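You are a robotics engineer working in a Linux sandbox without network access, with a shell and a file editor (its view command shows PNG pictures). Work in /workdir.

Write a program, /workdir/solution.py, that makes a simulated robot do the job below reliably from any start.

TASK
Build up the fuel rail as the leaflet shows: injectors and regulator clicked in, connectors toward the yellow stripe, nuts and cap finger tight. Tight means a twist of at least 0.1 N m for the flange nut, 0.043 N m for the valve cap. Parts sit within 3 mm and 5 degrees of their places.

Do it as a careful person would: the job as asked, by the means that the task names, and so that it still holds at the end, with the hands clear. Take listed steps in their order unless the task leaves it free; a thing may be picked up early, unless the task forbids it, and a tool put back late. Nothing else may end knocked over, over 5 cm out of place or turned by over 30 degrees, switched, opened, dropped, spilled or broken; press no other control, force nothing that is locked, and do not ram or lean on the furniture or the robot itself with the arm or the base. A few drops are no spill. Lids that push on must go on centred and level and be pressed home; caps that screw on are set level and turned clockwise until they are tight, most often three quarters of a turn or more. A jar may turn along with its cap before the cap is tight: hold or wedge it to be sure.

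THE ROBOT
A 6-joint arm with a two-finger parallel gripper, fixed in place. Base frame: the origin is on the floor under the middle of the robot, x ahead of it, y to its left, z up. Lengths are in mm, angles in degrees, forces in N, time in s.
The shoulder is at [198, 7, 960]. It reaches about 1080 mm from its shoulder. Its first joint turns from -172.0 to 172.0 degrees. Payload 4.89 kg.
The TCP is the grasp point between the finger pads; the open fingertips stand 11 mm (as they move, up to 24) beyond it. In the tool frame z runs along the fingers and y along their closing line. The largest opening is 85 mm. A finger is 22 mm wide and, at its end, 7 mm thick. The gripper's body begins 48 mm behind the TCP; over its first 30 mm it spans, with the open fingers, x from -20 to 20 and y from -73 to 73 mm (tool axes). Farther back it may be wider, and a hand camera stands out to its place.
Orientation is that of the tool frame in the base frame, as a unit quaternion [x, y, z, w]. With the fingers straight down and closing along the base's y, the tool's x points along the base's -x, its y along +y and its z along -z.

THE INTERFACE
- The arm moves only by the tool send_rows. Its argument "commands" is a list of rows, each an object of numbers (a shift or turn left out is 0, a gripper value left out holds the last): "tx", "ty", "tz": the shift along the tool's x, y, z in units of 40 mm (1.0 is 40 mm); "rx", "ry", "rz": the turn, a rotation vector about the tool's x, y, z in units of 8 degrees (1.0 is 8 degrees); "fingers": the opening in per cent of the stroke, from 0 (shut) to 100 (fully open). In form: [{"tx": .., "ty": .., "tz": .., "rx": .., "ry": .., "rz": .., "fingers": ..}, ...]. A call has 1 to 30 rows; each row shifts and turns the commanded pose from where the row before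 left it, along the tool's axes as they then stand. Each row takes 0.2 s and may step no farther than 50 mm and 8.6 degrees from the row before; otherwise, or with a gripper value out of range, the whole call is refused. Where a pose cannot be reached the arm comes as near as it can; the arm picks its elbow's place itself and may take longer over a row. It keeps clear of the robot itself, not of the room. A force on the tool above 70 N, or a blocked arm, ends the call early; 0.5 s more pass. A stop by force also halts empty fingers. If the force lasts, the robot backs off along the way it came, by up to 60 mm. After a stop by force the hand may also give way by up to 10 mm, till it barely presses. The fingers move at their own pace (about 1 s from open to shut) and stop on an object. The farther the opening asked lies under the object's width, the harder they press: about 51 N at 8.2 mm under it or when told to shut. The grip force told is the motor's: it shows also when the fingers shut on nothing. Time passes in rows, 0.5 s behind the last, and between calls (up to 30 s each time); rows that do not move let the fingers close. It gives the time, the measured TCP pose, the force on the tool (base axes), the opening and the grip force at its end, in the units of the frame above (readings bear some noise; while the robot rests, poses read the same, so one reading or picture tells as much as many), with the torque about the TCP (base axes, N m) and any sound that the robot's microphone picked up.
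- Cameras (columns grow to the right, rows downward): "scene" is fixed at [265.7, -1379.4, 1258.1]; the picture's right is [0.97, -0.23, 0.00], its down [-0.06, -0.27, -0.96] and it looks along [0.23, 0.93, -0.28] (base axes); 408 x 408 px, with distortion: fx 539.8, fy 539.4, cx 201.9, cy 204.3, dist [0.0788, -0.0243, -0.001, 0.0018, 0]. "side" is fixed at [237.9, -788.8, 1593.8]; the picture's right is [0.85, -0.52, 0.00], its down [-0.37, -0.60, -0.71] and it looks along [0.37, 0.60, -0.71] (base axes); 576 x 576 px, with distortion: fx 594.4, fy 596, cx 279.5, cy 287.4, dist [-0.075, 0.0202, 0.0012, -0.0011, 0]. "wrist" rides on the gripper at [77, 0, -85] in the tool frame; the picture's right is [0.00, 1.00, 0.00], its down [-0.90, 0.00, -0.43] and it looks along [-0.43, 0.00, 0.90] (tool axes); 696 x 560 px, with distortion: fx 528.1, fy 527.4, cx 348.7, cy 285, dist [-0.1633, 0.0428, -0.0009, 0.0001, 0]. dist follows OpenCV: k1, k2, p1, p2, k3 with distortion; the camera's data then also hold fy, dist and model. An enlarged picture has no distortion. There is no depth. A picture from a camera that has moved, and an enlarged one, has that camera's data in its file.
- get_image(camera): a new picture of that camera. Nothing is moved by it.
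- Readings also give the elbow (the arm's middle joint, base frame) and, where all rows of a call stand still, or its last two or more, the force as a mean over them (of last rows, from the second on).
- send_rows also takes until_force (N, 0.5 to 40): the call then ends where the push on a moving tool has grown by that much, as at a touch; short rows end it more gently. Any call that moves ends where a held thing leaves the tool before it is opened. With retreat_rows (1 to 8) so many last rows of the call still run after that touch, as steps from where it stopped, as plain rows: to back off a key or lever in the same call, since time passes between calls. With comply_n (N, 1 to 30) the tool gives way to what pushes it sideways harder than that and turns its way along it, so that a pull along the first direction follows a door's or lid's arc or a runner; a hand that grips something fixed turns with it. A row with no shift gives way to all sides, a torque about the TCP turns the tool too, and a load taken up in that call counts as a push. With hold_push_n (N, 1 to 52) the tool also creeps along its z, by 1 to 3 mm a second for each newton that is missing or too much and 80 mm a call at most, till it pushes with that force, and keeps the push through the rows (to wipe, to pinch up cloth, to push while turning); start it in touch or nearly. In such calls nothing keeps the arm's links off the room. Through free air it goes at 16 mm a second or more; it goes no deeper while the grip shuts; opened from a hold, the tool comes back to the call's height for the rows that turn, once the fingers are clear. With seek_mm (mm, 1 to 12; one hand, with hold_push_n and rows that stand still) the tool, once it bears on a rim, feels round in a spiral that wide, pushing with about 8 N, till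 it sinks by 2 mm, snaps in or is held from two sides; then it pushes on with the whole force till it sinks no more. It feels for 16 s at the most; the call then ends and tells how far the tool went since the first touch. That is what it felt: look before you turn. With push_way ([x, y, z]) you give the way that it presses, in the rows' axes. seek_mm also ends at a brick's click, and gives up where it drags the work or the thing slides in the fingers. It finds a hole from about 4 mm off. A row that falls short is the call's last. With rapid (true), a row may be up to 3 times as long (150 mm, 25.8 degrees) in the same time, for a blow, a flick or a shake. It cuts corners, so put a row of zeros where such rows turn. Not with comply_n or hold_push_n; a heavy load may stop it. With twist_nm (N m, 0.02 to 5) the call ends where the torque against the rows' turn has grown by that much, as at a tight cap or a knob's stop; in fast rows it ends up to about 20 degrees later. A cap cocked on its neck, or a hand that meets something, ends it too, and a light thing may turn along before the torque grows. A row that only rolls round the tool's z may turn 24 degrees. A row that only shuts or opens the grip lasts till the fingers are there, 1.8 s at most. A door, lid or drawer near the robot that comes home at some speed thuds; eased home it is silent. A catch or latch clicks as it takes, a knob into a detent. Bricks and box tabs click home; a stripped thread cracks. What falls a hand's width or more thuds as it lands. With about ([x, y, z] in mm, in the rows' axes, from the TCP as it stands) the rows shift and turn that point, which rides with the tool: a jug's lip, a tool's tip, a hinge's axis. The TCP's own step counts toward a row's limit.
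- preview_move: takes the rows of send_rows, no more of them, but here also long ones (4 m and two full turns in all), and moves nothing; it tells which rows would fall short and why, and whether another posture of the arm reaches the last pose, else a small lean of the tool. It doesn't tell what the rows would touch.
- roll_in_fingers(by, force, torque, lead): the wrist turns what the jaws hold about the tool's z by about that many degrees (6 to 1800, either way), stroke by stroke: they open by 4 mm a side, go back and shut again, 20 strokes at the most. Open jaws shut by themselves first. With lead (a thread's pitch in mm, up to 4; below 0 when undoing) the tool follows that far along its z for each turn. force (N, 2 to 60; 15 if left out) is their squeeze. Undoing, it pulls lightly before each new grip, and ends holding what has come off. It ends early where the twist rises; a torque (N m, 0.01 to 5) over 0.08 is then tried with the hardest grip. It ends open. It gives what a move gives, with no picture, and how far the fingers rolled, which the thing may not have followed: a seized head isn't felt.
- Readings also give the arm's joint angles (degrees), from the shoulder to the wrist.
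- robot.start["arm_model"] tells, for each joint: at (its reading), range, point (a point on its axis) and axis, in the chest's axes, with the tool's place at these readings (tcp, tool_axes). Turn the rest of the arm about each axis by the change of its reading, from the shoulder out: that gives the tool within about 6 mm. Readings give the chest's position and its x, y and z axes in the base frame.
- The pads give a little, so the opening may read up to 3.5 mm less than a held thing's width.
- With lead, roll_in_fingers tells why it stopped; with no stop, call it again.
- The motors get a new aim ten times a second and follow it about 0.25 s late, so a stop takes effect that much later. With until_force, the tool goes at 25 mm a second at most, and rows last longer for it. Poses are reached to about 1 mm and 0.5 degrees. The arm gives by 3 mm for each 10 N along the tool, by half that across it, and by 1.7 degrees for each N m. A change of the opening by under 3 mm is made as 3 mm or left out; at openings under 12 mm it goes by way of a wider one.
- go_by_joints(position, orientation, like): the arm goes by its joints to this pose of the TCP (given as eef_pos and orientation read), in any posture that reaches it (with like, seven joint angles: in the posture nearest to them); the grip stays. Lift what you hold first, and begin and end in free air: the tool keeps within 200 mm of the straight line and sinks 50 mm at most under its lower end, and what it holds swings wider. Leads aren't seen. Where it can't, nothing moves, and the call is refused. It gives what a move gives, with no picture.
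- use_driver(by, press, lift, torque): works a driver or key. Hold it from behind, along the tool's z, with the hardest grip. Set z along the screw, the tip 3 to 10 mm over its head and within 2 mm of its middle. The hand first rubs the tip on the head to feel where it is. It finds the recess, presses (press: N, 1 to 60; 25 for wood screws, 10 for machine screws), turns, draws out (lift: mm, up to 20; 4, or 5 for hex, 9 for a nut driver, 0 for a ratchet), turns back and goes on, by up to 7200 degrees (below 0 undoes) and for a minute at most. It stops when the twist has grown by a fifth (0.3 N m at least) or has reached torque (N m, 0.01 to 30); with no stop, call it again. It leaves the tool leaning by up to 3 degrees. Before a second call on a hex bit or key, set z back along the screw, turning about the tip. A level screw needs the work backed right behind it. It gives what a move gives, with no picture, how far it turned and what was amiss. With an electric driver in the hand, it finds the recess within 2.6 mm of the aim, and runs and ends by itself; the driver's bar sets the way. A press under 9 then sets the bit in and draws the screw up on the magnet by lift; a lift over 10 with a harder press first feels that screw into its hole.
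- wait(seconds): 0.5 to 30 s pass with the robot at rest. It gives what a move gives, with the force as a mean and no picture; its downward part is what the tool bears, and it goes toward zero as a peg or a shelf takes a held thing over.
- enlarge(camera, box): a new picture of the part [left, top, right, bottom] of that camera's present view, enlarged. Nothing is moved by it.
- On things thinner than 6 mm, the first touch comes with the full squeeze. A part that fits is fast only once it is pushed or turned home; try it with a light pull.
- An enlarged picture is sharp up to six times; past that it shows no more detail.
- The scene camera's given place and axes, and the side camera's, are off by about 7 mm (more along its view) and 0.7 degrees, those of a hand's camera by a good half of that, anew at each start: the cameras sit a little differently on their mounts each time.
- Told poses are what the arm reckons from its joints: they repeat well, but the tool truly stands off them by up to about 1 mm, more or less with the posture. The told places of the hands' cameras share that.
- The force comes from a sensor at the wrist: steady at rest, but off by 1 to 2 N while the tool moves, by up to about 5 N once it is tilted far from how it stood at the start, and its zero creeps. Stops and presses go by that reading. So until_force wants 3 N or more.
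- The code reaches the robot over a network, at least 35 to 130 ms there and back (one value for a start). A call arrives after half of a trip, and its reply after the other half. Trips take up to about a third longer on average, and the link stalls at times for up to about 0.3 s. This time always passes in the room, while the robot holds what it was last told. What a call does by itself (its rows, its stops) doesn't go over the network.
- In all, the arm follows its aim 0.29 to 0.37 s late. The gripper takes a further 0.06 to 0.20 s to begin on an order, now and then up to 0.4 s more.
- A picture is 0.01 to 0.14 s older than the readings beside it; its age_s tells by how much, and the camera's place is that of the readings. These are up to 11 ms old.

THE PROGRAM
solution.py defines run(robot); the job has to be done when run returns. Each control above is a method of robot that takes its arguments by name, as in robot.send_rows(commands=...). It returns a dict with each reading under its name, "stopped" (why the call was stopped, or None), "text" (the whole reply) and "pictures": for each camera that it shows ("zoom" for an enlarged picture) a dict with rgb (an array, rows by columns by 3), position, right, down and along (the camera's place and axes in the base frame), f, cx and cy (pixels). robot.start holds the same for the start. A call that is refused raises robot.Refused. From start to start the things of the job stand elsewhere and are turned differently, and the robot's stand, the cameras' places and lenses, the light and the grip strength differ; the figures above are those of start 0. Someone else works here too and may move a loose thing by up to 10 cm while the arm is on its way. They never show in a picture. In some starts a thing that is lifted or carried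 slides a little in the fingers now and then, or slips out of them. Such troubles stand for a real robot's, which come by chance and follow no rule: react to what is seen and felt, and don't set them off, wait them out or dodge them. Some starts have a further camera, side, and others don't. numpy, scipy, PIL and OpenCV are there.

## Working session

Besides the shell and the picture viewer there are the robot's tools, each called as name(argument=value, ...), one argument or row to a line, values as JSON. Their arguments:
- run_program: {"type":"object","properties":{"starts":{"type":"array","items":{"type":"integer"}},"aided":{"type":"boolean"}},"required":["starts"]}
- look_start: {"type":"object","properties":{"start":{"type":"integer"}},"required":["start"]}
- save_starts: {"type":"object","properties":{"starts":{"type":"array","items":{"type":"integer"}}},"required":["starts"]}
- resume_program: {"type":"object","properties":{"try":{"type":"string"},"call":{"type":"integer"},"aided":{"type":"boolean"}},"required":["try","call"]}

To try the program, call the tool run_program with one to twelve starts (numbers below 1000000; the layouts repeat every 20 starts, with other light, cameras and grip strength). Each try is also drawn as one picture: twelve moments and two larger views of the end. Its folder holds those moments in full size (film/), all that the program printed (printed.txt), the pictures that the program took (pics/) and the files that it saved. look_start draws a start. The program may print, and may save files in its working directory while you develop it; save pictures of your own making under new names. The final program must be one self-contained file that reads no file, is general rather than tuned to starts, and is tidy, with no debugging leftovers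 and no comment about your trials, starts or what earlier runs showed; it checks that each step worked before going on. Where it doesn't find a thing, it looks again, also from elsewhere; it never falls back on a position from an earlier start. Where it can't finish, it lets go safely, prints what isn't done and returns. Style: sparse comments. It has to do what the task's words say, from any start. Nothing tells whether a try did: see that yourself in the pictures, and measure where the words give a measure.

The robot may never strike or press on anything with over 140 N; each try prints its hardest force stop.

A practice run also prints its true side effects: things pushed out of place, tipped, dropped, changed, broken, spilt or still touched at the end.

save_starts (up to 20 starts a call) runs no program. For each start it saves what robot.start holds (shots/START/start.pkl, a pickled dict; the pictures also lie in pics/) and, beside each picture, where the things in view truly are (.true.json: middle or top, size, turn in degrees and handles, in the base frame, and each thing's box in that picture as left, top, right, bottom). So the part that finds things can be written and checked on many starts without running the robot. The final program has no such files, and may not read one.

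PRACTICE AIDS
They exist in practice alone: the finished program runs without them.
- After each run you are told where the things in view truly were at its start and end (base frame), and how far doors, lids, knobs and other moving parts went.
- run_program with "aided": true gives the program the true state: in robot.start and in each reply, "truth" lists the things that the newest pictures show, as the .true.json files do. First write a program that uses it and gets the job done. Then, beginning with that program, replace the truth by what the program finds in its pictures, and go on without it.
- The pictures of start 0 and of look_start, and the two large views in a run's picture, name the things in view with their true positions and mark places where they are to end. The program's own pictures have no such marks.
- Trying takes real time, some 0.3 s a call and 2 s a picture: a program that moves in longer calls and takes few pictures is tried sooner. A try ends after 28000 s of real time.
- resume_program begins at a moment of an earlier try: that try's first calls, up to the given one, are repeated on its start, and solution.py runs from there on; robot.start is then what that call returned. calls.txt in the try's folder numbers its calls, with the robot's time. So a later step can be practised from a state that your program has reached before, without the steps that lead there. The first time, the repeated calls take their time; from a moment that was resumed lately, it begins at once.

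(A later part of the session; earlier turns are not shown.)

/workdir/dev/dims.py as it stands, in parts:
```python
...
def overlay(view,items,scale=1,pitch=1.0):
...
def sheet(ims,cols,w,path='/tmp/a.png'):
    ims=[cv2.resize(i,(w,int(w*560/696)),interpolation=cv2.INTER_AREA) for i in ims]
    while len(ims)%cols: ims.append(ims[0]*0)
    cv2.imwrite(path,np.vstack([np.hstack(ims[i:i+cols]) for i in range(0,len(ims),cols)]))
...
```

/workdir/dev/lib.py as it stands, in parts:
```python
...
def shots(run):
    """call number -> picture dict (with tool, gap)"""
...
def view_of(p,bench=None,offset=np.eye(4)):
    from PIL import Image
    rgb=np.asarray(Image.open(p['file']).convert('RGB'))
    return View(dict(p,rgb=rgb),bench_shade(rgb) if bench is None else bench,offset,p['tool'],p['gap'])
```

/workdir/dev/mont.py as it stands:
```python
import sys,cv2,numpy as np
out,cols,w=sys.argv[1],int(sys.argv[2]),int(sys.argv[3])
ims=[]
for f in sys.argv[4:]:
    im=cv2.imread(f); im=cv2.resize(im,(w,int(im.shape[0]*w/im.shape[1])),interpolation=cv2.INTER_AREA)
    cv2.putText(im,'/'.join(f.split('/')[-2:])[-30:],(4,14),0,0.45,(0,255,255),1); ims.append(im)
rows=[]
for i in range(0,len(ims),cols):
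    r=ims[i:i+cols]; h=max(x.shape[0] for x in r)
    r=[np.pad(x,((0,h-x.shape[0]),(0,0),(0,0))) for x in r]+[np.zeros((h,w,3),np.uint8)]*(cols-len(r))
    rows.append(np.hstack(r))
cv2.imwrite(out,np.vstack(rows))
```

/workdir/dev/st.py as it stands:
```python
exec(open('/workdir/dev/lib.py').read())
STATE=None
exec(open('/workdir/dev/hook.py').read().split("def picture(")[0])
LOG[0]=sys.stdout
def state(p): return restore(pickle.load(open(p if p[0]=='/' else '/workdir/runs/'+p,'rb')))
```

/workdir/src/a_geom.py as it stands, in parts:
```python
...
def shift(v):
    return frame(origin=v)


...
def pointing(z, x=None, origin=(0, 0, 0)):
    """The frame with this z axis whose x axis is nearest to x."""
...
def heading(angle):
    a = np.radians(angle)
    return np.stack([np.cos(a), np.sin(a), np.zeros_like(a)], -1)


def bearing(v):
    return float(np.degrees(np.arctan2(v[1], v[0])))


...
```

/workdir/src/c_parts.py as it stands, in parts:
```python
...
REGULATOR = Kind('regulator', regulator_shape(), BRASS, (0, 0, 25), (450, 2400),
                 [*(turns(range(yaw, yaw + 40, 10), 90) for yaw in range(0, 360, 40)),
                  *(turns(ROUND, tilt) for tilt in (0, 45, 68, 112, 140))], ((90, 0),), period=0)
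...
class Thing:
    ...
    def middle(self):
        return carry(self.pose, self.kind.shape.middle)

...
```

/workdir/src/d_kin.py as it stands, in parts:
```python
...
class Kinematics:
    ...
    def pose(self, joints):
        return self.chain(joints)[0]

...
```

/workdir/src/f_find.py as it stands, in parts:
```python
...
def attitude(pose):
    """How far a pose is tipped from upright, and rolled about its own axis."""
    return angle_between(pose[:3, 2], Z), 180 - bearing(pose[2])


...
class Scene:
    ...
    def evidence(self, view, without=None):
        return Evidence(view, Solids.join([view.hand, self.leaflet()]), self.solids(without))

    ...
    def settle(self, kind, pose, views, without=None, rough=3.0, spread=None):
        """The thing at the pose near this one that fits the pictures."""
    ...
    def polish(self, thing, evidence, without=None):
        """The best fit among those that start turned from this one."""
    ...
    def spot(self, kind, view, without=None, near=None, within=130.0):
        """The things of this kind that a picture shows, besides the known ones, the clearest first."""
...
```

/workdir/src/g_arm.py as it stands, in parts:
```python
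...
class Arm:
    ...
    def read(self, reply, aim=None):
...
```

View /workdir/runs/028_start46/o_220_loc.jpg

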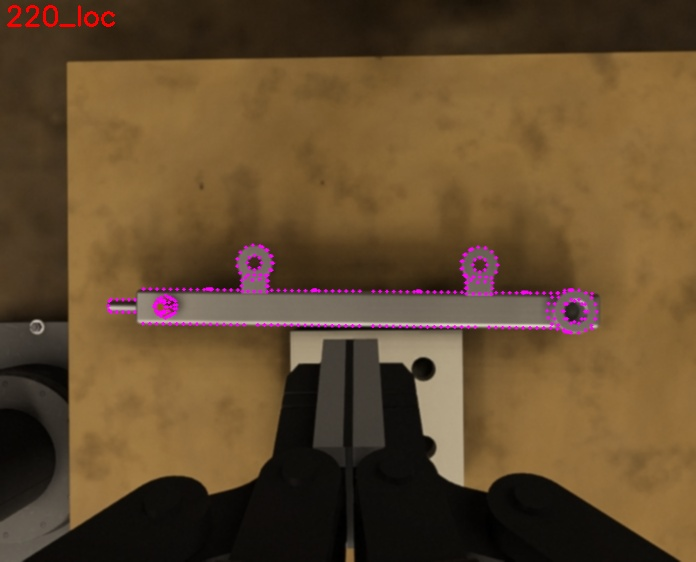

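```bash
cd /workdir && grep -n "LARGE_TOP\|SMALL_TOP" src/c_parts.py; for d in runs/028_* runs/024_*; do echo "$d $(grep -m1 '   manifold \[' $d/log.txt | awk '{print $4}' | tr -d ']') hosts: $(grep 'host .* manifold' $d/log.txt | awk '{print $NF}' | tr '\n' ' ') blk: $(grep 'host .* block' $d/log.txt | awk '{print $NF}' | tr '\n' ' ')"; done; grep -n "" runs/028_start44/log.txt | sed -n '/:25[2-9] /,/:262 /p' | cut -c1-240 | head -20
```

```text
202:SMALL_TOP, LARGE_TOP = 17.7, 22.0
205:LARGE_BLOCK = Kind('injector block', block_shape(50, 55, LARGE_TOP, LARGE_HOLES, 7.7), WHITE, (0, 0, 22),
207:SMALL_BLOCK = Kind('regulator block', block_shape(30, 30, SMALL_TOP, SMALL_HOLES, 7), WHITE, (0, 0, 18),
runs/028_start39 808.9 hosts: 739.43 739.12 739.06 739.22 739.30 739.30 739.38  blk: 739.80 740.03 739.95 739.79 738.91 
runs/028_start40 -169.5 hosts: 739.84 739.70 740.07 740.40 739.79 739.66 739.82  blk: 739.70 739.80 739.65 739.70 739.67 
runs/028_start41 809.6 hosts: 739.25 739.53 739.73  blk: 739.73 739.32 738.99 740.00 739.83 
runs/028_start42 -120. hosts: 739.55 739.64 739.39 739.79 739.46 739.57 739.75  blk: 739.17 739.22 739.29 739.59 739.18 
runs/028_start43 -447.7 hosts: 738.65 739.17 739.23 739.16 739.26 738.86 739.06  blk: 737.58 738.82 738.84 740.07 737.57 
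runs/028_start44 -119.8 hosts: 739.11 738.95 739.02 739.35 738.85 739.04 739.07  blk: 739.59 739.33 739.55 739.34 739.84 
runs/028_start45 -119.8 hosts: 739.51 739.48 739.61 739.39 739.38 739.13 739.22  blk: 739.41 739.81 739.82 739.71 740.12 
runs/028_start46 -169.8 hosts: 739.25 738.96 739.00 739.18  blk: 739.09 739.42 739.85 739.77 
runs/028_start47 808.4 hosts: 739.13 739.15 739.32 739.41 739.28 739.23 739.15  blk: 739.90 739.68 739.53 739.39 738.65 
runs/028_start48 808.8 hosts: 739.27 739.61 739.25 739.26 739.16 739.31 739.06  blk: 739.46 739.28 739.64 739.25 738.94 
runs/028_start49 -170.2 hosts: 739.41 739.09 739.13 739.28 738.96 739.22 739.42  blk: 739.26 739.63 739.86 739.38 739.48 
runs/028_start54 -586.4 hosts: 739.35 739.14 739.38 739.50 739.34 739.27 739.19  blk: 740.20 740.22 739.44 739.35 738.90 
runs/024_start21 807.7 hosts: 739.11 739.28 739.14 739.08 739.08 738.94 739.05  blk: 739.51 739.46 739.86 739.33 737.76 
runs/024_start23 -446. hosts: 739.71 739.62 739.58 739.82 739.62 739.57 739.92  blk: 739.77 739.84 739.85 739.55 739.08 
runs/024_start28 808.5 hosts: 738.79 739.26 738.77 738.79 738.79 738.78 739.02  blk: 739.30 739.33 739.89 739.00 738.63 
runs/024_start30 808.4 hosts: 739.00 739.13 739.03 738.92 738.94 739.17 739.22  blk: 738.53 739.46 739.25 738.45 
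runs/024_start31 -119.6 hosts: 739.36 739.19 739.67 739.75 739.34 739.66 739.46  blk: 739.48 739.53 740.17 739.89 739.35 
runs/024_start32 -169.6 hosts: 739.46 739.44 739.27 739.72 739.58 739.36 739.61  blk: 739.42 739.90 739.68 739.55 739.57 
runs/024_start33 -221.6 hosts: 739.88 739.72 739.47 739.50 739.64 739.56 739.70  blk: 739.66 739.71 739.89 739.63 739.62 
runs/024_start34 -586.5 hosts: 739.33 738.95 739.26 739.28 738.98 739.36 738.90  blk: 739.80 740.10 739.59 739.76 738.93 
runs/024_start35 808.7 hosts: 739.34 739.28 738.94 739.02 738.78 738.79 739.18  blk: 739.02 739.22 739.39 739.64 738.75 
runs/024_start36 808.7 hosts: 739.25 739.24 739.24 739.32 739.16 739.24 739.37  blk: 739.22 739.58 739.29 738.70 
runs/024_start37 -220.7 hosts: 739.01 738.93 739.08 739.17 739.06 739.09 739.16  blk: 739.60 739.63 739.39 739.76 738.74 
runs/024_start38 -120.3 hosts: 739.01 738.89 738.89 739.30 738.97 738.78 738.88  blk: 739.02 739.11 739.16 739.60 738.64 
326:252 517.0 rows commands=5 -> [760.0, -120.5, 943.4] F [0.3, 0.6, 0.1] gap 36.4 0.0  | 
327:  verify 253 rail q 0.67 [ 0.06 -0.55  0.61  0.4   0.23  0.03]
328:## checkpoint 253
329:  plan flange nut w 13 at [-0.    0.   27.49] leans 0 0 open 27 27 manifold [-70.   28.  129.8] 0.2s
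330:  plan flange nut w 13 at [-0.    0.   27.49] leans 0 0 open 27 27 manifold [-70.   28.  129.8] 0.1s
331:254 518.8 rows commands=[27.0] -> [760.0, -120.6, 943.3] F [0.2, 0.6, 0.2] gap 27.6 0.1  | 
332:255 521.0 rows commands=7 -> [589.3, -112.0, 835.3] F [0.5, 0.5, 0.1] gap 27.6 0.1  | 
333:  locate 256 flange nut q 0.86 moved [0.21 0.58 0.  ] [0.   0.   0.07] foot 738.6 tilt 0.0 1.1s
334:  plan flange nut w 13 at [-0.    0.   27.49] leans 0 0 open 27 27 manifold [-70.   28.  129.8] 0.1s
335:257 523.6 rows commands=3 -> [589.1, -112.2, 815.6] F [0.5, 0.7, 0.2] gap 27.6 0.1  | 
336:258 526.5 rows commands=4 until_force=8 -> [589.6, -112.0, 764.9] F [0.5, 0.4, -0.1] gap 27.6 0.0  | 
337:259 527.8 rows commands=[0.0] -> [589.1, -111.7, 766.1] F [0.3, 0.4, 1.1] gap 12.8 37.1 STOP | stops so far: 1, the hardest at 70 N stopped in row 1: the force on the tool passed its limit at 70 N (the readings are from after the stop);
338:260 529.2 rows commands=3 -> [589.2, -111.6, 806.2] F [0.3, 0.5, -0.6] gap 12.8 37.3  | stops so far: 1, the hardest at 70 N
339:261 530.6 rows commands=12 -> [590.6, -112.5, 923.9] F [0.7, 0.8, -0.1] gap 0.0 26.6 STOP | stops so far: 1, the hardest at 70 N stopped in row 4: the held thing left the tool; the commanded pose is now the measured one
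340:262 532.2 wait seconds=1.0 -> [590.5, -112.5, 924.0] F [0.2, 0.9, -0.3] gap 0.0 26.4  | stops so far: 1, the hardest at 70 N
```

```bash
cd /workdir && sed -n 140,255p src/c_parts.py; grep -h -A12 "plan rail w" runs/02[24]_start{6,26}/log.txt 2>/dev/null | cut -c1-200 | head -40
```

```text
    g, tip = gap / 2, fingertip(gap)
    for side in (np.eye(4), spin(Z, 180)):
        s.box((-11, 11), (g, g + 7.5), (tip - 37.5, tip), BLACK, side)
        flat = side @ pointing(X, Y)
        s.prism([(g + 5, tip - 5), (g + 5, tip - 45), (g + 30, tip - 45), (g + 13.5, tip - 5)], -7.5, 7.5, BLACK, flat)
        s.prism([(g + 1, tip - 38), (g + 1, tip - 56), (g + 33, tip - 56), (g + 33, tip - 44), (g + 15, tip - 38)],
                -14, 14, BLACK, flat)
        s.prism([(g + 1, tip - 50), (8, -96), (66, -96), (68 + g / 7, -56 - g / 2), (g + 33, tip - 50)], -20, 20, BLACK, flat)
    s.box((-20, 20), (-25, 25), (-101, -47), BLACK)
    s.grain = 8
    s.turned([(39, -200), (39, -100)], BLACK)
    s.box((-56, -30), (-18, 18), (-123, -82), BLACK)
    s.box((-18, 18), (-18, 18), (-32, 2), BLACK, MOUNT)
    s.box((-10, 10), (18, 60), (-24, -10), BLACK, MOUNT)
    s.grain = 4
    return s.done()


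def turns(yaws, tilt=0, rolls=(0,)):
    return Rotation.from_euler('ZYZ', list(product(yaws, [tilt], rolls)), degrees=True).as_matrix()


def lying(tilt, roll, shape):
    """The pose in which a shape rests on a level top at the origin, tipped and rolled like this."""
    pose = spin(Y, tilt) @ spin(Z, roll) @ shift(-shape.middle)
    return shift(-carry(pose, shape.points)[:, 2].min() * Z) @ pose


@dataclass(eq=False)
class Kind:
    name: str
    shape: Shape
    mark: int           # the stuff by which it is spotted
    anchor: tuple       # the middle of that patch
    area: tuple         # the least and most that is seen of it, in mm2
    turns: list         # for each way in which it may rest, how it may be turned
    rests: tuple = ()   # tilts and rolls in which it can be let go on the bench; none if it is fixed
    period: int = 360   # it looks the same when turned by this about z; 0 if round
    leeway: tuple = ((0,), (0,))  # how far the patch's middle may lie off the anchor, along x and y
    sure: float = 0.4   # the least share of its edges that a picture has to show

    @property
    def rough(self):
        """How far off a first guess at its edges may be."""
        return 6 if self.shape.radius > 50 else 3

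    @property
    def close(self):
        """The camera's distance for a good look at it."""
        return max(230, 2.5 * self.shape.radius)

    @property
    def variants(self):
        """Small turns of it."""
        moves = [spin(axis, 10) for axis in (X, -X, Y, -Y)]
        moves += [spin(Z, roll) for roll in range(0, self.period or 1, 20 if self is NUT else 24)]
        return [shift(self.shape.middle * Z) @ move @ shift(-self.shape.middle * Z) for move in moves]


RAIL_ROLLS = (0, -47, 90, -160, 180)  # on its cups, on its ears, on its side, and on its port in two ways
ROUND = range(0, 360, 15)
SMALL_HOLES, LARGE_HOLES = ((0, 0),), tuple(product((-25, 25), (-30, 30)))
SMALL_TOP, LARGE_TOP = 17.7, 22.0
MANIFOLD = Kind('manifold', manifold_shape(), BLACK, (0, 0, 8), (7000, 50000), [turns(range(0, 360, 4))],
                leeway=(range(-100, 101, 25), range(-60, 61, 12)))
LARGE_BLOCK = Kind('injector block', block_shape(50, 55, LARGE_TOP, LARGE_HOLES, 7.7), WHITE, (0, 0, 22),
                   (5000, 18000), [turns(range(0, 180, 5))], period=180, leeway=((-20, 0, 20),) * 2)
SMALL_BLOCK = Kind('regulator block', block_shape(30, 30, SMALL_TOP, SMALL_HOLES, 7), WHITE, (0, 0, 18),
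                   (1800, 6000), [turns(range(0, 180, 5))], period=180, leeway=((-10, 0, 10),) * 2)
LEAFLET = Kind('leaflet', leaflet_shape(), STEEL, (0, 0, 0), (0, 0), [])
INJECTOR = Kind('injector', injector_shape(), GREEN, (0, 0, 38), (90, 1500),
                [turns(ROUND, 92, (81,)), turns(ROUND, 92, (-81,)), turns(ROUND), turns(ROUND, 180),
                 *(turns(ROUND, tilt, range(0, 360, 30)) for tilt in (35, 60, 77, 92, 107, 128))],
                ((92, 81), (92, -81)))
RAIL = Kind('rail', rail_shape(), STEEL, (0, 0, 26), (2000, 14000),
            [turns(range(0, 360, 3)) @ spin(X, roll)[:3, :3] for roll in RAIL_ROLLS],
            ((0, 0), (35, 90), (125, 90)), leeway=(range(-90, 91, 30), (0,)), sure=0.22)
REGULATOR = Kind('regulator', regulator_shape(), BRASS, (0, 0, 25), (450, 2400),
                 [*(turns(range(yaw, yaw + 40, 10), 90) for yaw in range(0, 360, 40)),
                  *(turns(ROUND, tilt) for tilt in (0, 45, 68, 112, 140))], ((90, 0),), period=0)
NUT = Kind('flange nut', nut_shape(), BRASS, (0, 0, 5), (45, 480),
           [turns(range(0, 60, 10)), turns(range(0, 60, 10), 180), turns(ROUND, 104, (30,))],
           ((0, 0), (104, 30), (180, 0)), period=60)
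CAP = Kind('valve cap', cap_shape(), BLUE, (0, 0, 8), (110, 520),
           [turns([0]), turns([0], 180), turns(ROUND, 90)], ((0, 0), (90, 0), (180, 0)), period=0)
NEEDED = {INJECTOR: 4, RAIL: 1, NUT: 2, REGULATOR: 1, CAP: 1}  # in the leaflet's order


@dataclass(eq=False)
class Thing:
    kind: Kind
    pose: np.ndarray
    quality: float = 0.0  # the share of its edges that the pictures showed
    edges: float = 0.0    # how many were sought
    colours: float = 1.0  # how well its patch of colour has the right outline
    seen_from: float = np.inf
    seat: object = None   # where it was put
    fitted: bool = False
    tried: tuple = ()     # the grasps that came to nothing
    views: tuple = ()     # the last pictures in which it was measured since it was put down

    @property
    def middle(self):
        return carry(self.pose, self.kind.shape.middle)

    @property
    def solids(self):
        return self.kind.shape.solids.at(self.pose)

    @property
    def vague(self):
        return self.seen_from > self.kind.close + 70

    @property
    def merit(self):
        return self.quality ** 2 * self.edges ** 0.7 * self.colours ** 3
  plan rail w 22 at [ 4.    0.   48.76] leans 0 0 open 36 36 manifold [ 0.   0.  95.3] 0.2s
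  plan rail w 22 at [ 4.    0.   48.76] leans 0 0 open 36 36 manifold [ 0.   0.  95.3] 0.2s
231 463.0 rows commands=[36.0] -> [602.7, -206.5, 902.3] F [0.1, 0.3, -0.6] gap 35.9 0.0  | 
232 466.9 rows commands=16 -> [607.3, 257.9, 857.7] F [-0.3, 0.4, 0.2] gap 35.9 0.0  | 
  locate 233 rail q 0.53 moved [ 0.11 -0.08  0.  ] [0.   0.   0.14] foot 738.6 tilt 0.0 1.7s
  plan rail w 22 at [-4.    0.   48.76] leans 0 0 open 36 36 manifold [ 0.   0.  95.3] 0.2s
234 470.1 rows commands=3 -> [600.0, 257.1, 837.8] F [-0.5, 0.2, 0.8] gap 35.9 0.0  | 
235 473.0 rows commands=4 until_force=8 -> [599.6, 257.8, 787.5] F [-0.1, 0.5, 0.4] gap 35.9 0.0  | 
236 474.4 rows commands=[0.0] -> [599.5, 257.8, 787.5] F [-0.6, 0.2, 1.2] gap 22.1 41.8  | 
237 475.6 rows commands=3 -> [599.7, 257.8, 828.0] F [0.0, 0.4, -0.4] gap 0.0 19.3 STOP | stopped in row 3: the held thing left the tool; the commanded pose is now the measured one
238 477.1 wait seconds=1.0 -> [599.7, 257.9, 828.0] F [-0.3, 0.8, -0.6] gap 0.0 33.7  | 
#! Trouble the rail is not in the fingers
## checkpoint 238
239 480.6 rows commands=14 -> [605.9, 225.9, 1050.1] F [0.9, 0.5, 0.2] gap 0.0 34.6  | 
  scan 240 new [('rail', np.float64(0.59))] gone [] 1.1s
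  plan rail w 22 at [-4.    0.   48.76] leans 0 0 open 36 36 manifold [ 0.   0.  95.3] 0.2s
  plan rail w 22 at [-4.    0.   48.76] leans 0 0 open 36 36 manifold [ 0.   0.  95.3] 0.2s
241 483.6 rows commands=[36.0] -> [606.0, 225.9, 1050.0] F [0.6, 0.4, 0.0] gap 35.9 0.1  | 
242 487.1 rows commands=14 -> [599.3, 259.7, 857.5] F [0.2, 0.3, 0.3] gap 35.9 0.0  | 
  locate 243 rail q 0.57 moved [ 0.2  -0.06  0.  ] [0.  0.  0.2] foot 738.6 tilt 0.0 1.9s
  plan rail w 22 at [-4.    0.   48.76] leans 0 0 open 36 36 manifold [ 0.   0.  95.3] 0.2s
244 490.5 rows commands=3 -> [599.5, 259.5, 837.2] F [0.1, 0.2, -0.1] gap 35.9 0.1  | 
245 493.4 rows commands=4 until_force=8 -> [599.2, 258.9, 787.3] F [0.4, 0.0, 0.3] gap 35.9 0.0  | 
246 494.8 rows commands=[0.0] -> [599.2, 259.0, 787.3] F [-0.6, -0.1, 0.3] gap 22.1 41.9  | 
247 496.1 rows commands=3 -> [599.5, 259.3, 827.5] F [-0.2, 0.1, -3.3] gap 22.1 41.4  | 
248 500.9 rows commands=20 -> [609.9, -165.9, 912.5] F [-0.8, 0.2, -2.5] gap 22.1 41.6  | 
  hold 249 q 0.54 shift [-0.09 -0.61  1.52] foot [-0.65 -0.58  1.3 ] turn [-0.   -1.3  -0.16]
  host 250 manifold q 0.78 [-0.15 -0.37 -0.29  0.   -0.   -0.01] z 739.07
251 502.4 rows commands=2 -> [609.9, -166.2, 909.5] F [-0.1, -0.3, -2.7] gap 22.1 41.9  | 
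252 503.6 rows commands=3 -> [609.7, -166.1, 902.7] F [-0.3, -0.2, -2.0] gap 22.1 41.7  | 
  above [-0.27  0.36 18.28] lean 1.3
253 505.4 rows commands=3 until_force=8 -> [610.3, -166.2, 887.1] F [0.1, 0.4, -1.8] gap 22.1 41.7 STOP | stopped in row 3: touch
254 506.9 wait seconds=1.0 -> [610.3, -166.3, 887.3] F [0.0, 0.9, -1.9] gap 22.1 41.2  | 
```

```bash
cd /workdir && grep -n "" runs/028_start42/log.txt | sed -n '/checkpoint 30[0-9]/,$p' | cut -c1-200 | grep -v "rows commands" | head -70; python3 dev/mont.py /tmp/a.png 3 1500 runs/028_start42/o_33*.jpg runs/028_start42/o_34*.jpg; ls runs/028_start42/o_3[2-9]*
```

```text
383:## checkpoint 302
384:  plan regulator w 37 at [-20.8   -5.57  32.81] leans 33 60 open 51 51 regulator block [0.  0.  7.7] 2.1s
385:  plan regulator w 37 at [-20.8   -5.57  32.81] leans 33 60 open 51 51 regulator block [0.  0.  7.7] 2.0s
388:  locate 305 regulator q 0.58 moved [-0.09  0.64 -0.  ] [ 0.13 -0.   -0.  ] foot 739.1 tilt 90.0 1.8s
389:  plan regulator w 37 at [-15.11  -4.05  34.03] leans 33 60 open 51 51 regulator block [0.  0.  7.7] 1.5s
395:  hold 311 q 0.53 shift [ 0.41  0.08 -0.03] foot [0.69 0.17 0.43] turn [-0.12  1.23 -0.19]
396:  host 312 regulator block q 0.85 [ 1.05 -0.86  0.04 -0.   -0.   -0.06] z 739.18
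399:  above [ 1.07  0.14 12.75] lean 58.9
401:316 995.6 wait seconds=1.0 -> [606.2, -404.3, 782.1] F [2.1, 0.1, 0.9] gap 36.0 44.6  | 
402:  left [ 0.17 -0.26  0.65]
405:## checkpoint 318
406:  plan regulator w 37 at [ 0.    0.   37.56] leans 0 0 open 51 51 rail [125.    0.   36.8] 0.1s
407:  plan regulator w 37 at [ 0.    0.   37.56] leans 0 0 open 51 51 rail [125.    0.   36.8] 0.1s
409:  locate 320 regulator q 0.69 moved [-0.65 -1.08  1.21] [-0.  0. -0.] foot 748.1 tilt 0.0 0.1s
410:  plan regulator w 37 at [ 0.    0.   37.56] leans 0 0 open 51 51 rail [125.    0.   36.8] 0.1s
415:325 1010.6 wait seconds=1.0 -> [610.0, -390.7, 835.3] F [0.0, 1.1, 0.0] gap 0.0 36.2  | 
416:#! Trouble the regulator is not in the fingers
417:## checkpoint 325
419:  scan 328 new [('regulator', np.float64(0.76))] gone [] 1.8s
420:  plan regulator w 37 at [ 0.    0.   37.56] leans 0 0 open 51 51 rail [125.    0.   36.8] 0.1s
421:  plan regulator w 37 at [ 0.    0.   37.56] leans 0 0 open 51 51 rail [125.    0.   36.8] 0.1s
424:  locate 331 regulator q 0.66 moved [ 0.04  0.18 -0.02] [ 0.  0. -0.] foot 748.0 tilt 0.0 1.6s
425:  plan regulator w 37 at [ 0.    0.   37.56] leans 0 0 open 51 51 rail [125.    0.   36.8] 0.1s
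431:337 1032.5 wait seconds=1.0 -> [605.8, -376.0, 955.8] F [1.1, 0.6, 0.3] gap 0.0 36.2  | 
432:#! Trouble the regulator is not in the fingers
433:## checkpoint 337
435:  scan 340 new [('regulator', np.float64(0.4))] gone [] 1.8s
436:  plan regulator w 37 at [-17.54   0.    10.26] leans 20 30 open 51 51 manifold [432.5  -81.65  18.39] 3.0s
437:  plan regulator w 37 at [-17.54   0.    10.26] leans 20 30 open 51 51 manifold [432.5  -81.65  18.39] 2.9s
439:  locate 342 regulator q 0.41 moved [ 4.99 -0.06  9.04] [ 67.85 -52.69 -41.14] foot 751.0 tilt 60.3 3.2s
440:  plan regulator w 37 at [-5.5  -9.53 36.  ] leans 15 45 open 51 51 regulator block [0.  0.  7.7] 0.5s
443:  locate 345 regulator q 0.35 moved [-9.   -0.82  1.29] [ 55.62 -13.87  -7.37] foot 748.9 tilt 11.2 2.5s
444:  plan regulator w 37 at [-0.    0.   37.56] leans 11 0 open 51 51 rail [125.    0.   36.8] 0.1s
446:  locate 347 regulator q 0.38 moved [0. 0. 0.] [0. 0. 0.] foot 748.9 tilt 11.2 3.0s
447:#! Trouble the regulator is not where it was
448:## checkpoint 347
450:  scan 350 new [] gone [] 2.0s
452:  scan 353 new [] gone [] 1.7s
454:  scan 355 new [] gone [] 0.1s
456:  scan 357 new [] gone [] 0.1s
458:  scan 360 new [] gone [] 1.7s
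460:  scan 363 new [] gone [] 1.7s
462:  scan 366 new [] gone [] 1.6s
464:  scan 368 new [] gone [] 0.1s
466:  scan 370 new [] gone [] 0.1s
468:  scan 372 new [] gone [] 0.1s
470:  scan 374 new [] gone [] 0.1s
472:  scan 376 new [] gone [] 0.1s
473:#! Trouble no loose regulator is to be seen
474:## checkpoint 376
476:  scan 379 new [] gone [] 1.7s
478:  scan 382 new [] gone [] 1.7s
480:  scan 384 new [] gone [] 0.1s
482:  scan 386 new [] gone [] 0.1s
484:  scan 388 new [] gone [] 0.1s
486:  scan 390 new [] gone [] 0.1s
488:  scan 392 new [] gone [] 0.1s
490:  scan 395 new [] gone [] 1.9s
492:  scan 398 new [] gone [] 2.0s
494:  scan 400 new [] gone [] 0.1s
496:  scan 402 new [] gone [] 0.1s
497:#! Trouble no loose regulator is to be seen
498:## checkpoint 402
500:  scan 405 new [] gone [] 2.0s
502:  scan 407 new [] gone [] 0.1s
504:  scan 409 new [] gone [] 0.1s
506:  scan 411 new [] gone [] 0.1s
508:  scan 414 new [] gone [] 1.4s
510:  scan 419 new [] gone [] 4.7s
512:  scan 422 new [] gone [] 1.7s
runs/028_start42/o_320_loc.jpg
runs/028_start42/o_331_loc.jpg
runs/028_start42/o_342_loc.jpg
runs/028_start42/o_345_loc.jpg
runs/028_start42/o_347_loc.jpg
```

View /tmp/a.png

```text
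read_image /tmp/a.png failed: ret.returncode=1, ret.stderr=b'convert: the picture is 4500x2422 pixels; each side may be at most 4096\n'
```

```bash
cd /workdir && python3 dev/mont.py /tmp/a.png 2 640 runs/028_start42/o_331_loc.jpg runs/028_start42/o_34*.jpg
```

```text
(no output)
```

View /tmp/a.png

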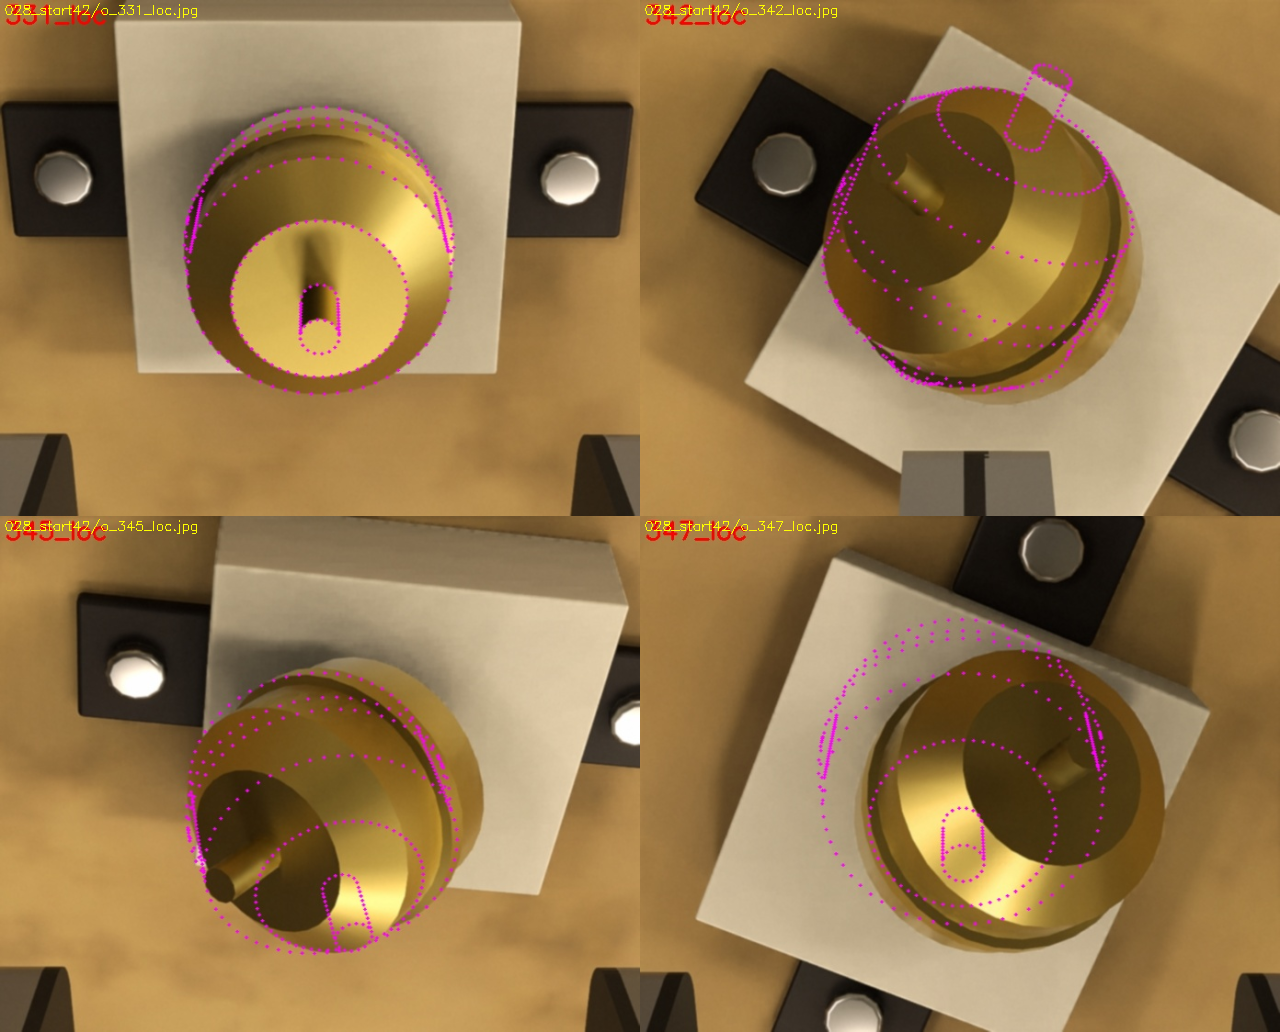

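```bash
cd /workdir && cat dev/lib.py | head -60; cat dev/t_loc.py; sed -n 1,161p src/e_vision.py
```

```text
import sys,pickle,json
exec(''.join(open('/workdir/src/'+f).read() for f in sorted(__import__('os').listdir('/workdir/src')) if f.endswith('.py')))
np.set_printoptions(precision=2,suppress=True,linewidth=150)
NONE=Solids.join([])
def overlay(view,items,scale=1,pitch=1.0):
    im=cv2.resize(np.clip(view.rgb[...,::-1],0,255).astype(np.uint8),None,fx=scale,fy=scale,interpolation=cv2.INTER_CUBIC).copy()
    allso=Solids.join([s.solids.at(p) for s,p in items])
    for s,p in items:
        rows=s.edges(carry(inverse(p),view.eye),pitch); P=carry(p,rows[:,:3])
        if not len(P): continue
        vis=allso.cast(view.eye,unit(P-view.eye))[0]>np.linalg.norm(P-view.eye,axis=1)-0.5-2*rows[:,6]
        for u in (view.project(P[vis])+0.5)*scale-0.5:
            if abs(u).max()<5000: cv2.circle(im,(int(u[0]*16),int(u[1]*16)),16,(255,0,255),-1,cv2.LINE_AA,4)
    return im
def sheet(ims,cols,w,path='/tmp/a.png'):
    ims=[cv2.resize(i,(w,int(w*560/696)),interpolation=cv2.INTER_AREA) for i in ims]
    while len(ims)%cols: ims.append(ims[0]*0)
    cv2.imwrite(path,np.vstack([np.hstack(ims[i:i+cols]) for i in range(0,len(ims),cols)]))
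def shots(run):
    """call number -> picture dict (with tool, gap)"""
    from PIL import Image; import glob
    S=pickle.load(open(f'/workdir/runs/{run}/shots.pkl','rb'))
    F=[f for f in sorted(glob.glob(f'/workdir/runs/{run}/pics/*.png')) if '/000_' not in f]
    for (n,p),f in zip(S.items(),F[len(F)-len(S):]):
        p['file']=f
        p['tool']=frame(Rotation.from_quat(p['orientation']).as_matrix(),p['eef_pos']); p['zoom']='dist' not in p
    return S
def view_of(p,bench=None,offset=np.eye(4)):
    from PIL import Image
    rgb=np.asarray(Image.open(p['file']).convert('RGB'))
    return View(dict(p,rgb=rgb),bench_shade(rgb) if bench is None else bench,offset,p['tool'],p['gap'])
"""replays the locate calls of moves in which a logged locate jumped"""
exec(open('/workdir/dev/st.py').read())
import glob,re
def vec(s): return np.array(s.replace(',',' ').split(),float)
for run in sorted(os.path.basename(r) for p in sys.argv[1:] for r in glob.glob('/workdir/runs/'+p)):
    S=None
    for block in open(f'/workdir/runs/{run}/log.txt').read().split('## checkpoint ')[1:]:
        n0=int(block.split()[0]); L=re.findall(r'locate (\d+) (.*?) q ([\d.]+) moved \[(.*?)\] \[(.*?)\]',block)
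        if ' scan ' in block or not any(norm(vec(l[4])[:2 if l[1]!='injector' else 3])>25 for l in L) or L[0][1]=='rail': continue
        S=S or shots(run); j=state(f'{run}/state_{n0}.pkl'); out=[]; thing=None
        for n,name,q,mv,tn in L:
            v=view_of(S[int(n)],j.bench,j.offset); j.look_at=lambda *a: v
            thing=thing or min(j.scene.loose(KINDS[name]),key=lambda t: norm(v.project(t.middle)-v.size/2)); old=thing.pose
            try: j.locate(thing)
            except Trouble: out.append('lost'); break
            out.append('%s: was %.0f now %.0f (%.0f/%.0f)'%(n,norm(vec(tn)),apart(thing.kind,old,thing.pose)[1],*(wrap(a,360) for a in attitude(thing.pose))))
        print(run,n0,name,*out,sep=' | ',flush=True)
# ---------------------------------------------------------------- pictures

def ramp(value, low, high):
    return np.clip((value - low) / (high - low), 0, 1)


def shades(rgb):
    """Brightness, warmth and greenness; the last two hardly depend on the light's strength."""
    red, green, blue = np.moveaxis(np.log(np.asarray(rgb, np.float32) + 8), -1, 0)
    return np.stack([(red + green + blue) / 3, (red + green) / 2 - blue, green - red])


def bench_shade(rgb):
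    """The shade of the bench top: that of most of the bright, warm pixels."""
    light, warmth, _ = shade = shades(cv2.blur(rgb, (3, 3)))
    return np.median(shade[:, (warmth > 0.3) & (light >= np.percentile(light[warmth > 0.3], 60))], axis=1)


def lighting(rgb, bench):
    """The shade that the bench has around each pixel, in this picture's light and exposure."""
    off = shades(cv2.resize(rgb, None, fx=1 / 8, fy=1 / 8, interpolation=cv2.INTER_AREA)) - bench[:, None, None]
    wood = (np.abs(off[1] + 0.17 * off[0]) < 0.1) & (np.abs(off[2]) < 0.1) & (off[0] > -0.75)
    sums = cv2.GaussianBlur(np.dstack([*(off * wood), wood]), (0, 0), 9)
    return np.moveaxis(cv2.resize(bench + sums[..., :3] / (sums[..., 3:] + 0.02), rgb.shape[1::-1]), -1, 0)


def tints_of(rgb, bench):
    """For each stuff, how much each pixel looks like it."""
    light, warmth, greenness = shades(rgb) - lighting(rgb, bench)
    green = ramp(greenness, 0.25, 0.6) * ramp(warmth + greenness / 2, -0.6, -0.3)
    blue = ramp(-warmth, 0.65, 1.0) * (1 - green)
    grey = ramp(-warmth, 0.08, 0.33) * (1 - green) * (1 - blue)
    brass = ramp(greenness + 0.4 * warmth - 0.08 * light, 0.025, 0.08) * ramp(warmth, -0.25, -0.08) * (1 - green)
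    wood = (1 - green) * (1 - blue) * (1 - grey) * (1 - brass)
    tints = {NOTHING: wood, STEEL: grey, GREEN: green, BLUE: blue, BRASS: brass, BLACK: -light / 0.9,
             WHITE: (light - 2 * np.maximum(warmth, -0.5) / 3) / 0.5, YELLOW: ramp(warmth, 0.05, 0.6) * (1 - green)}
    return {stuff: tint.astype(np.float32) for stuff, tint in tints.items()}


class View:
    """A picture with its lens, the told place of its camera and the place of the tool."""

    def __init__(self, picture, bench, offset, tool, gap):
        self.rgb = cv2.GaussianBlur(np.asarray(picture['rgb'], np.float32), (0, 0), 0.8)
        self.told = pointing(picture['along'], picture['right'], picture['position'])
        self.camera, self.tool, self.gap = self.told @ offset, tool, gap
        hand = hand_shape(round(gap)).solids
        self.hand = hand.only(hand.balls[:, 2] > -80).at(tool)
        self.focal = np.array([picture['f'], picture.get('fy', picture['f'])])
        self.centre = np.array([picture['cx'], picture['cy']])
        self.dist = np.array(picture.get('dist', np.zeros(5)), float)
        self.size = np.array(self.rgb.shape[1::-1])
        self.tints = tints_of(self.rgb, bench)

    @property
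    def eye(self):
        return self.camera[:3, 3]

    def project(self, points, camera=None):
        camera = self.camera if camera is None else camera
        local = (points - camera[:3, 3]) @ camera[:3, :3]
        flat = np.clip(local[..., :2] / np.maximum(local[..., 2:], 1e-3), -1.2, 1.2)
        k1, k2, p1, p2, k3 = self.dist
        x, y = flat[..., 0], flat[..., 1]
        r2 = x * x + y * y
        gain = 1 + r2 * (k1 + r2 * (k2 + r2 * k3))
        bent = np.stack([x * gain + 2 * p1 * x * y + p2 * (r2 + 2 * x * x),
                         y * gain + 2 * p2 * x * y + p1 * (r2 + 2 * y * y)], -1)
        return bent * self.focal + self.centre

    def rays(self, pixels):
        matrix = np.array([[self.focal[0], 0, self.centre[0]], [0, self.focal[1], self.centre[1]], [0, 0, 1]])
        flat = cv2.undistortPoints(np.array(pixels, float).reshape(-1, 1, 2), matrix, self.dist).reshape(np.shape(pixels))
        return unit(flat @ self.camera[:3, :2].T + self.camera[:3, 2])

    def on_level(self, pixel, z):
        ray = self.rays(pixel)
        return self.eye + ray * (z - self.eye[2]) / min(ray[2], -0.05)

    def shows(self, pixels, border=2):
        return np.all((pixels >= border) & (pixels <= self.size - 1 - border), axis=-1)


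def sample(image, pixels):
    return cv2.remap(image, pixels.astype(np.float32), None, cv2.INTER_LINEAR, borderMode=cv2.BORDER_REPLICATE)


@dataclass
class Match:
    """Edge points of a shape, and the lines in a picture on which they were found."""
    view: View
    points: np.ndarray
    normals: np.ndarray
    offsets: np.ndarray
    weights: np.ndarray
    scale: float
    sought: float

    def misses(self, pose, camera=None):
        pixels = self.view.project(carry(pose, self.points), camera)
        return ((pixels * self.normals).sum(1) - self.offsets) / self.scale


def match_edges(view, shape, pose, others, reach):
    """Seeks the shape's visible edges in a picture, up to reach (mm) from where the pose puts them."""
    scale = view.focal[0] / max(norm(carry(pose, shape.solids.balls[:, :3].mean(0)) - view.eye), 50)
    rows = shape.edges(carry(inverse(pose), view.eye), max(0.7, 5 / scale))
    rows = rows[view.shows(view.project(carry(pose, rows[:, :3])), 4)]
    points, tangents = carry(pose, rows[:, :3]), rows[:, 3:6] @ pose[:3, :3].T
    distance, rays = np.linalg.norm(points - view.eye, axis=1), unit(points - view.eye)
    across = unit(np.cross(rays, tangents))
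    solids = Solids.join([shape.solids.at(pose), others])
    sides = [solids.cast(view.eye, unit(points + way * 0.6 * across - view.eye)) for way in (-1, 1)]
    hidden = solids.cast(view.eye, rays)[0] < distance - 0.5 - 2 * rows[:, 6]
    keep = ~hidden & (np.abs((rays * tangents).sum(1)) < 0.95)
    if keep.sum() < 5:
        return Match(view, np.zeros((0, 3)), np.zeros((0, 2)), np.zeros(0), np.zeros(0), scale, 0.0)
    rows, points, tangents, across = rows[keep], points[keep], tangents[keep], across[keep]
    before, after = sides[0][1][keep], sides[1][1][keep]

    pixels = view.project(points)
    along = unit(view.project(points + 0.1 * tangents) - pixels)
    normals = along[:, ::-1] * [1, -1]
    normals *= np.sign(((view.project(points + 0.1 * across) - pixels) * normals).sum(1))[:, None]
    span = max(2.0, reach * scale)
    steps = np.arange(-int(span) - 4, int(span) + 5)
    grid = pixels[:, None] + steps[:, None] * normals[:, None]
    colours = np.sqrt(sum(sample(view.rgb, grid + k * along[:, None]) for k in (-1.5, 0, 1.5)) / 3 + 10)
    slope = np.linalg.norm(np.gradient(colours, axis=1), axis=2)
    slope[~view.shows(grid)] = 0

    known = ((before > STEEL) | (after > STEEL)) & (before != after)
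    fall, apart = np.zeros_like(slope), int(np.clip(0.5 * scale, 2, 4))
    for stuff in (set(before) | set(after)) - {NOTHING}:
        tint = sample(view.tints[stuff], grid)
        sign = ((before == stuff).astype(float) - (after == stuff)) * np.where(known & (stuff == STEEL), 0, 1)
        fall += sign[:, None] * (np.roll(tint, apart, 1) - np.roll(tint, -apart, 1))
    gate = np.clip(np.where(known, 0.12, np.where(before == after, 1, 0.6))[:, None] + 1.5 * fall, 0.01, 1)
    peak = (slope >= np.roll(slope, 1, 1)) & (slope > np.roll(slope, -1, 1)) & (np.abs(steps) <= span)
    strength = peak * gate * slope / (slope + 0.5)
    best = np.argmax(strength * np.exp(-(steps / span) ** 2), 1).clip(1, len(steps) - 2)
    i = np.arange(len(best))
    left, top, right = slope[i, best - 1], slope[i, best], slope[i, best + 1]
    found = steps[best] + np.clip(0.5 * (left - right) / np.minimum(left - 2 * top + right, -1e-6), -1, 1)
    worth = np.where(known, 1.0, 0.5)
    weights = worth * np.clip(2.5 * (strength[i, best] - 0.1), 0, 1)
    return Match(view, rows[:, :3], normals, (pixels * normals).sum(1) + found, weights, scale, worth.sum())


def least_squares(misses, weights, spread, tolerance, start):
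    """Robust Gauss-Newton for parameters that are expected near zero, within their spread."""
    x = start.copy()
    for _ in range(4):
        r = misses(x)
        jacobian = np.column_stack([(misses(x + 1e-3 * e) - r) / 1e-3 for e in np.eye(len(x))])
        w = weights / (1 + (r / tolerance) ** 2) ** 2 / (3 * tolerance) ** 2
        x -= np.linalg.solve(jacobian.T @ (w[:, None] * jacobian) + np.diag(1 / spread ** 2),
                             jacobian.T @ (w * r) + x / spread ** 2)
    return x
```

```bash
cd /workdir && cat > /tmp/t42.py <<'E'
exec(open('/workdir/dev/st.py').read())
import time
run='028_start42'; S=shots(run); j=state(run+'/state_337.pkl'); sc=j.scene
ns=[n for n in S if n>337 and S[n]['zoom']][:14]
ims=[]
def sphere(n):
    i=np.arange(n)+.5; z=1-2*i/n; return np.c_[np.sqrt(1-z*z)[:,None]*heading(i*137.508)[:,:2],z]
for n in ns:
    v=view_of(S[n],j.bench,j.offset)
    t0=time.time(); f=sc.spot(REGULATOR,v)
    if not f: print(n,'none'); continue
    t=f[0]; t1=time.time()
    out=[]
    for N in (20,40,80):
        t2=time.time()
        b=max((sc.settle(REGULATOR,pointing(d,np.cross(d,[.3,.5,.1]),t.middle)@shift(-REGULATOR.shape.middle),[v],None,3) for d in sphere(N)),key=lambda t:t.merit)
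        b=sc.polish(b,sc.evidence(v))
        out.append('N%d q %.2f tilt %.0f az %.0f %s %.1fs'%(N,b.quality,attitude(b.pose)[0],bearing(b.pose[:3,2]),b.middle.round(),time.time()-t2))
    print(n,'d %.0f'%t.seen_from,'q %.2f tilt %.0f az %.0f'%(t.quality,attitude(t.pose)[0],bearing(t.pose[:3,2])),t.middle.round(),'%.1fs'%(t1-t0),*out,sep=' | ',flush=True)
    ims.append(overlay(v,[(REGULATOR.shape,b.pose)]))
sheet(ims[:8],4,400)
E
OMP_NUM_THREADS=1 python3 /tmp/t42.py
```

```text
340 | d 398 | q 0.40 tilt 140 az 34 | [ 611. -378.  764.] | 1.8s | N20 q 0.38 tilt 139 az 31 [ 612. -378.  764.] 1.9s | N40 q 0.42 tilt 72 az 22 [ 612. -378.  766.] 3.3s | N80 q 0.42 tilt 73 az 24 [ 612. -378.  765.] 6.1s
342 | d 224 | q 0.41 tilt 60 az 5 | [ 616. -378.  773.] | 2.0s | N20 q 0.38 tilt 51 az -15 [ 616. -379.  773.] 2.1s | N40 q 0.41 tilt 60 az 5 [ 616. -378.  773.] 3.2s | N80 q 0.41 tilt 60 az 4 [ 616. -378.  773.] 6.3s
345 | d 194 | q 0.35 tilt 11 az -66 | [ 607. -379.  774.] | 1.8s | N20 q 0.40 tilt 56 az 29 [ 606. -378.  773.] 1.9s | N40 q 0.31 tilt 159 az 41 [ 608. -379.  773.] 3.0s | N80 q 0.39 tilt 59 az 21 [ 607. -379.  773.] 5.4s
347 | d 191 | q 0.34 tilt 58 az 150 | [ 614. -380.  771.] | 1.7s | N20 q 0.34 tilt 67 az 153 [ 614. -379.  774.] 1.9s | N40 q 0.41 tilt 55 az -136 [ 615. -381.  773.] 3.1s | N80 q 0.38 tilt 71 az 138 [ 614. -379.  774.] 5.6s
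350 | d 399 | q 0.37 tilt 59 az 10 | [ 617. -378.  764.] | 2.1s | N20 q 0.32 tilt 161 az 161 [ 615. -377.  766.] 1.6s | N40 q 0.37 tilt 59 az 4 [ 617. -378.  764.] 3.0s | N80 q 0.45 tilt 19 az -16 [ 616. -377.  767.] 5.5s
353 | d 477 | q 0.39 tilt 136 az 92 | [ 610. -381.  763.] | 1.5s | N20 q 0.36 tilt 141 az 101 [ 609. -382.  762.] 1.9s | N40 q 0.43 tilt 46 az -51 [ 610. -384.  763.] 3.1s | N80 q 0.42 tilt 70 az 16 [ 611. -383.  762.] 5.2s
360 | d 449 | q 0.12 tilt 89 az 75 | [ 610. -371.  763.] | 1.8s | N20 q 0.43 tilt 23 az 62 [ 609. -372.  764.] 1.9s | N40 q 0.27 tilt 50 az -48 [ 611. -371.  763.] 3.0s | N80 q 0.47 tilt 34 az 80 [ 610. -372.  764.] 5.6s
363 | d 414 | q 0.34 tilt 78 az 78 | [ 616. -373.  768.] | 1.8s | N20 q 0.76 tilt 36 az 78 [ 614. -379.  778.] 2.1s | N40 q 0.34 tilt 92 az 77 [ 614. -377.  774.] 3.2s | N80 q 0.78 tilt 36 az 78 [ 614. -379.  778.] 5.3s
366 | d 513 | q 0.33 tilt 82 az 35 | [ 609. -383.  763.] | 1.4s | N20 q 0.37 tilt 65 az 36 [ 610. -383.  764.] 1.8s | N40 q 0.39 tilt 83 az 36 [ 610. -383.  764.] 3.1s | N80 q 0.37 tilt 35 az 82 [ 609. -382.  766.] 4.8s
379 | d 483 | q 0.38 tilt 3 az 167 | [ 618. -380.  770.] | 1.5s | N20 q 0.30 tilt 79 az 143 [ 618. -380.  768.] 2.0s | N40 q 0.32 tilt 76 az 109 [ 617. -380.  769.] 3.0s | N80 q 0.68 tilt 35 az 78 [ 614. -379.  779.] 6.0s
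382 | d 646 | q 0.29 tilt 93 az -156 | [ 606. -396.  763.] | 1.8s | N20 q 0.31 tilt 136 az -112 [ 606. -396.  763.] 1.4s | N40 q 0.27 tilt 112 az -176 [ 606. -395.  764.] 2.6s | N80 q 0.38 tilt 48 az 61 [ 605. -395.  764.] 4.7s
395 | d 390 | q 0.26 tilt 85 az -111 | [ 618. -374.  764.] | 1.8s | N20 q 0.21 tilt 87 az -130 [ 618. -373.  763.] 1.8s | N40 q 0.26 tilt 158 az -104 [ 616. -375.  766.] 3.1s | N80 q 0.29 tilt 84 az -111 [ 617. -375.  765.] 5.4s
398 | d 350 | q 0.28 tilt 74 az -67 | [ 612. -381.  772.] | 1.8s | N20 q 0.30 tilt 75 az -60 [ 615. -382.  777.] 1.5s | N40 q 0.33 tilt 72 az -71 [ 615. -383.  778.] 2.9s | N80 q 0.79 tilt 36 az 78 [ 615. -380.  779.] 5.4s
405 | d 556 | q 0.35 tilt 81 az 53 | [ 624. -374.  764.] | 2.1s | N20 q 0.43 tilt 34 az 80 [ 621. -375.  769.] 2.1s | N40 q 0.28 tilt 47 az 177 [ 625. -373.  764.] 3.0s | N80 q 0.44 tilt 35 az 80 [ 620. -376.  770.] 5.4s
```

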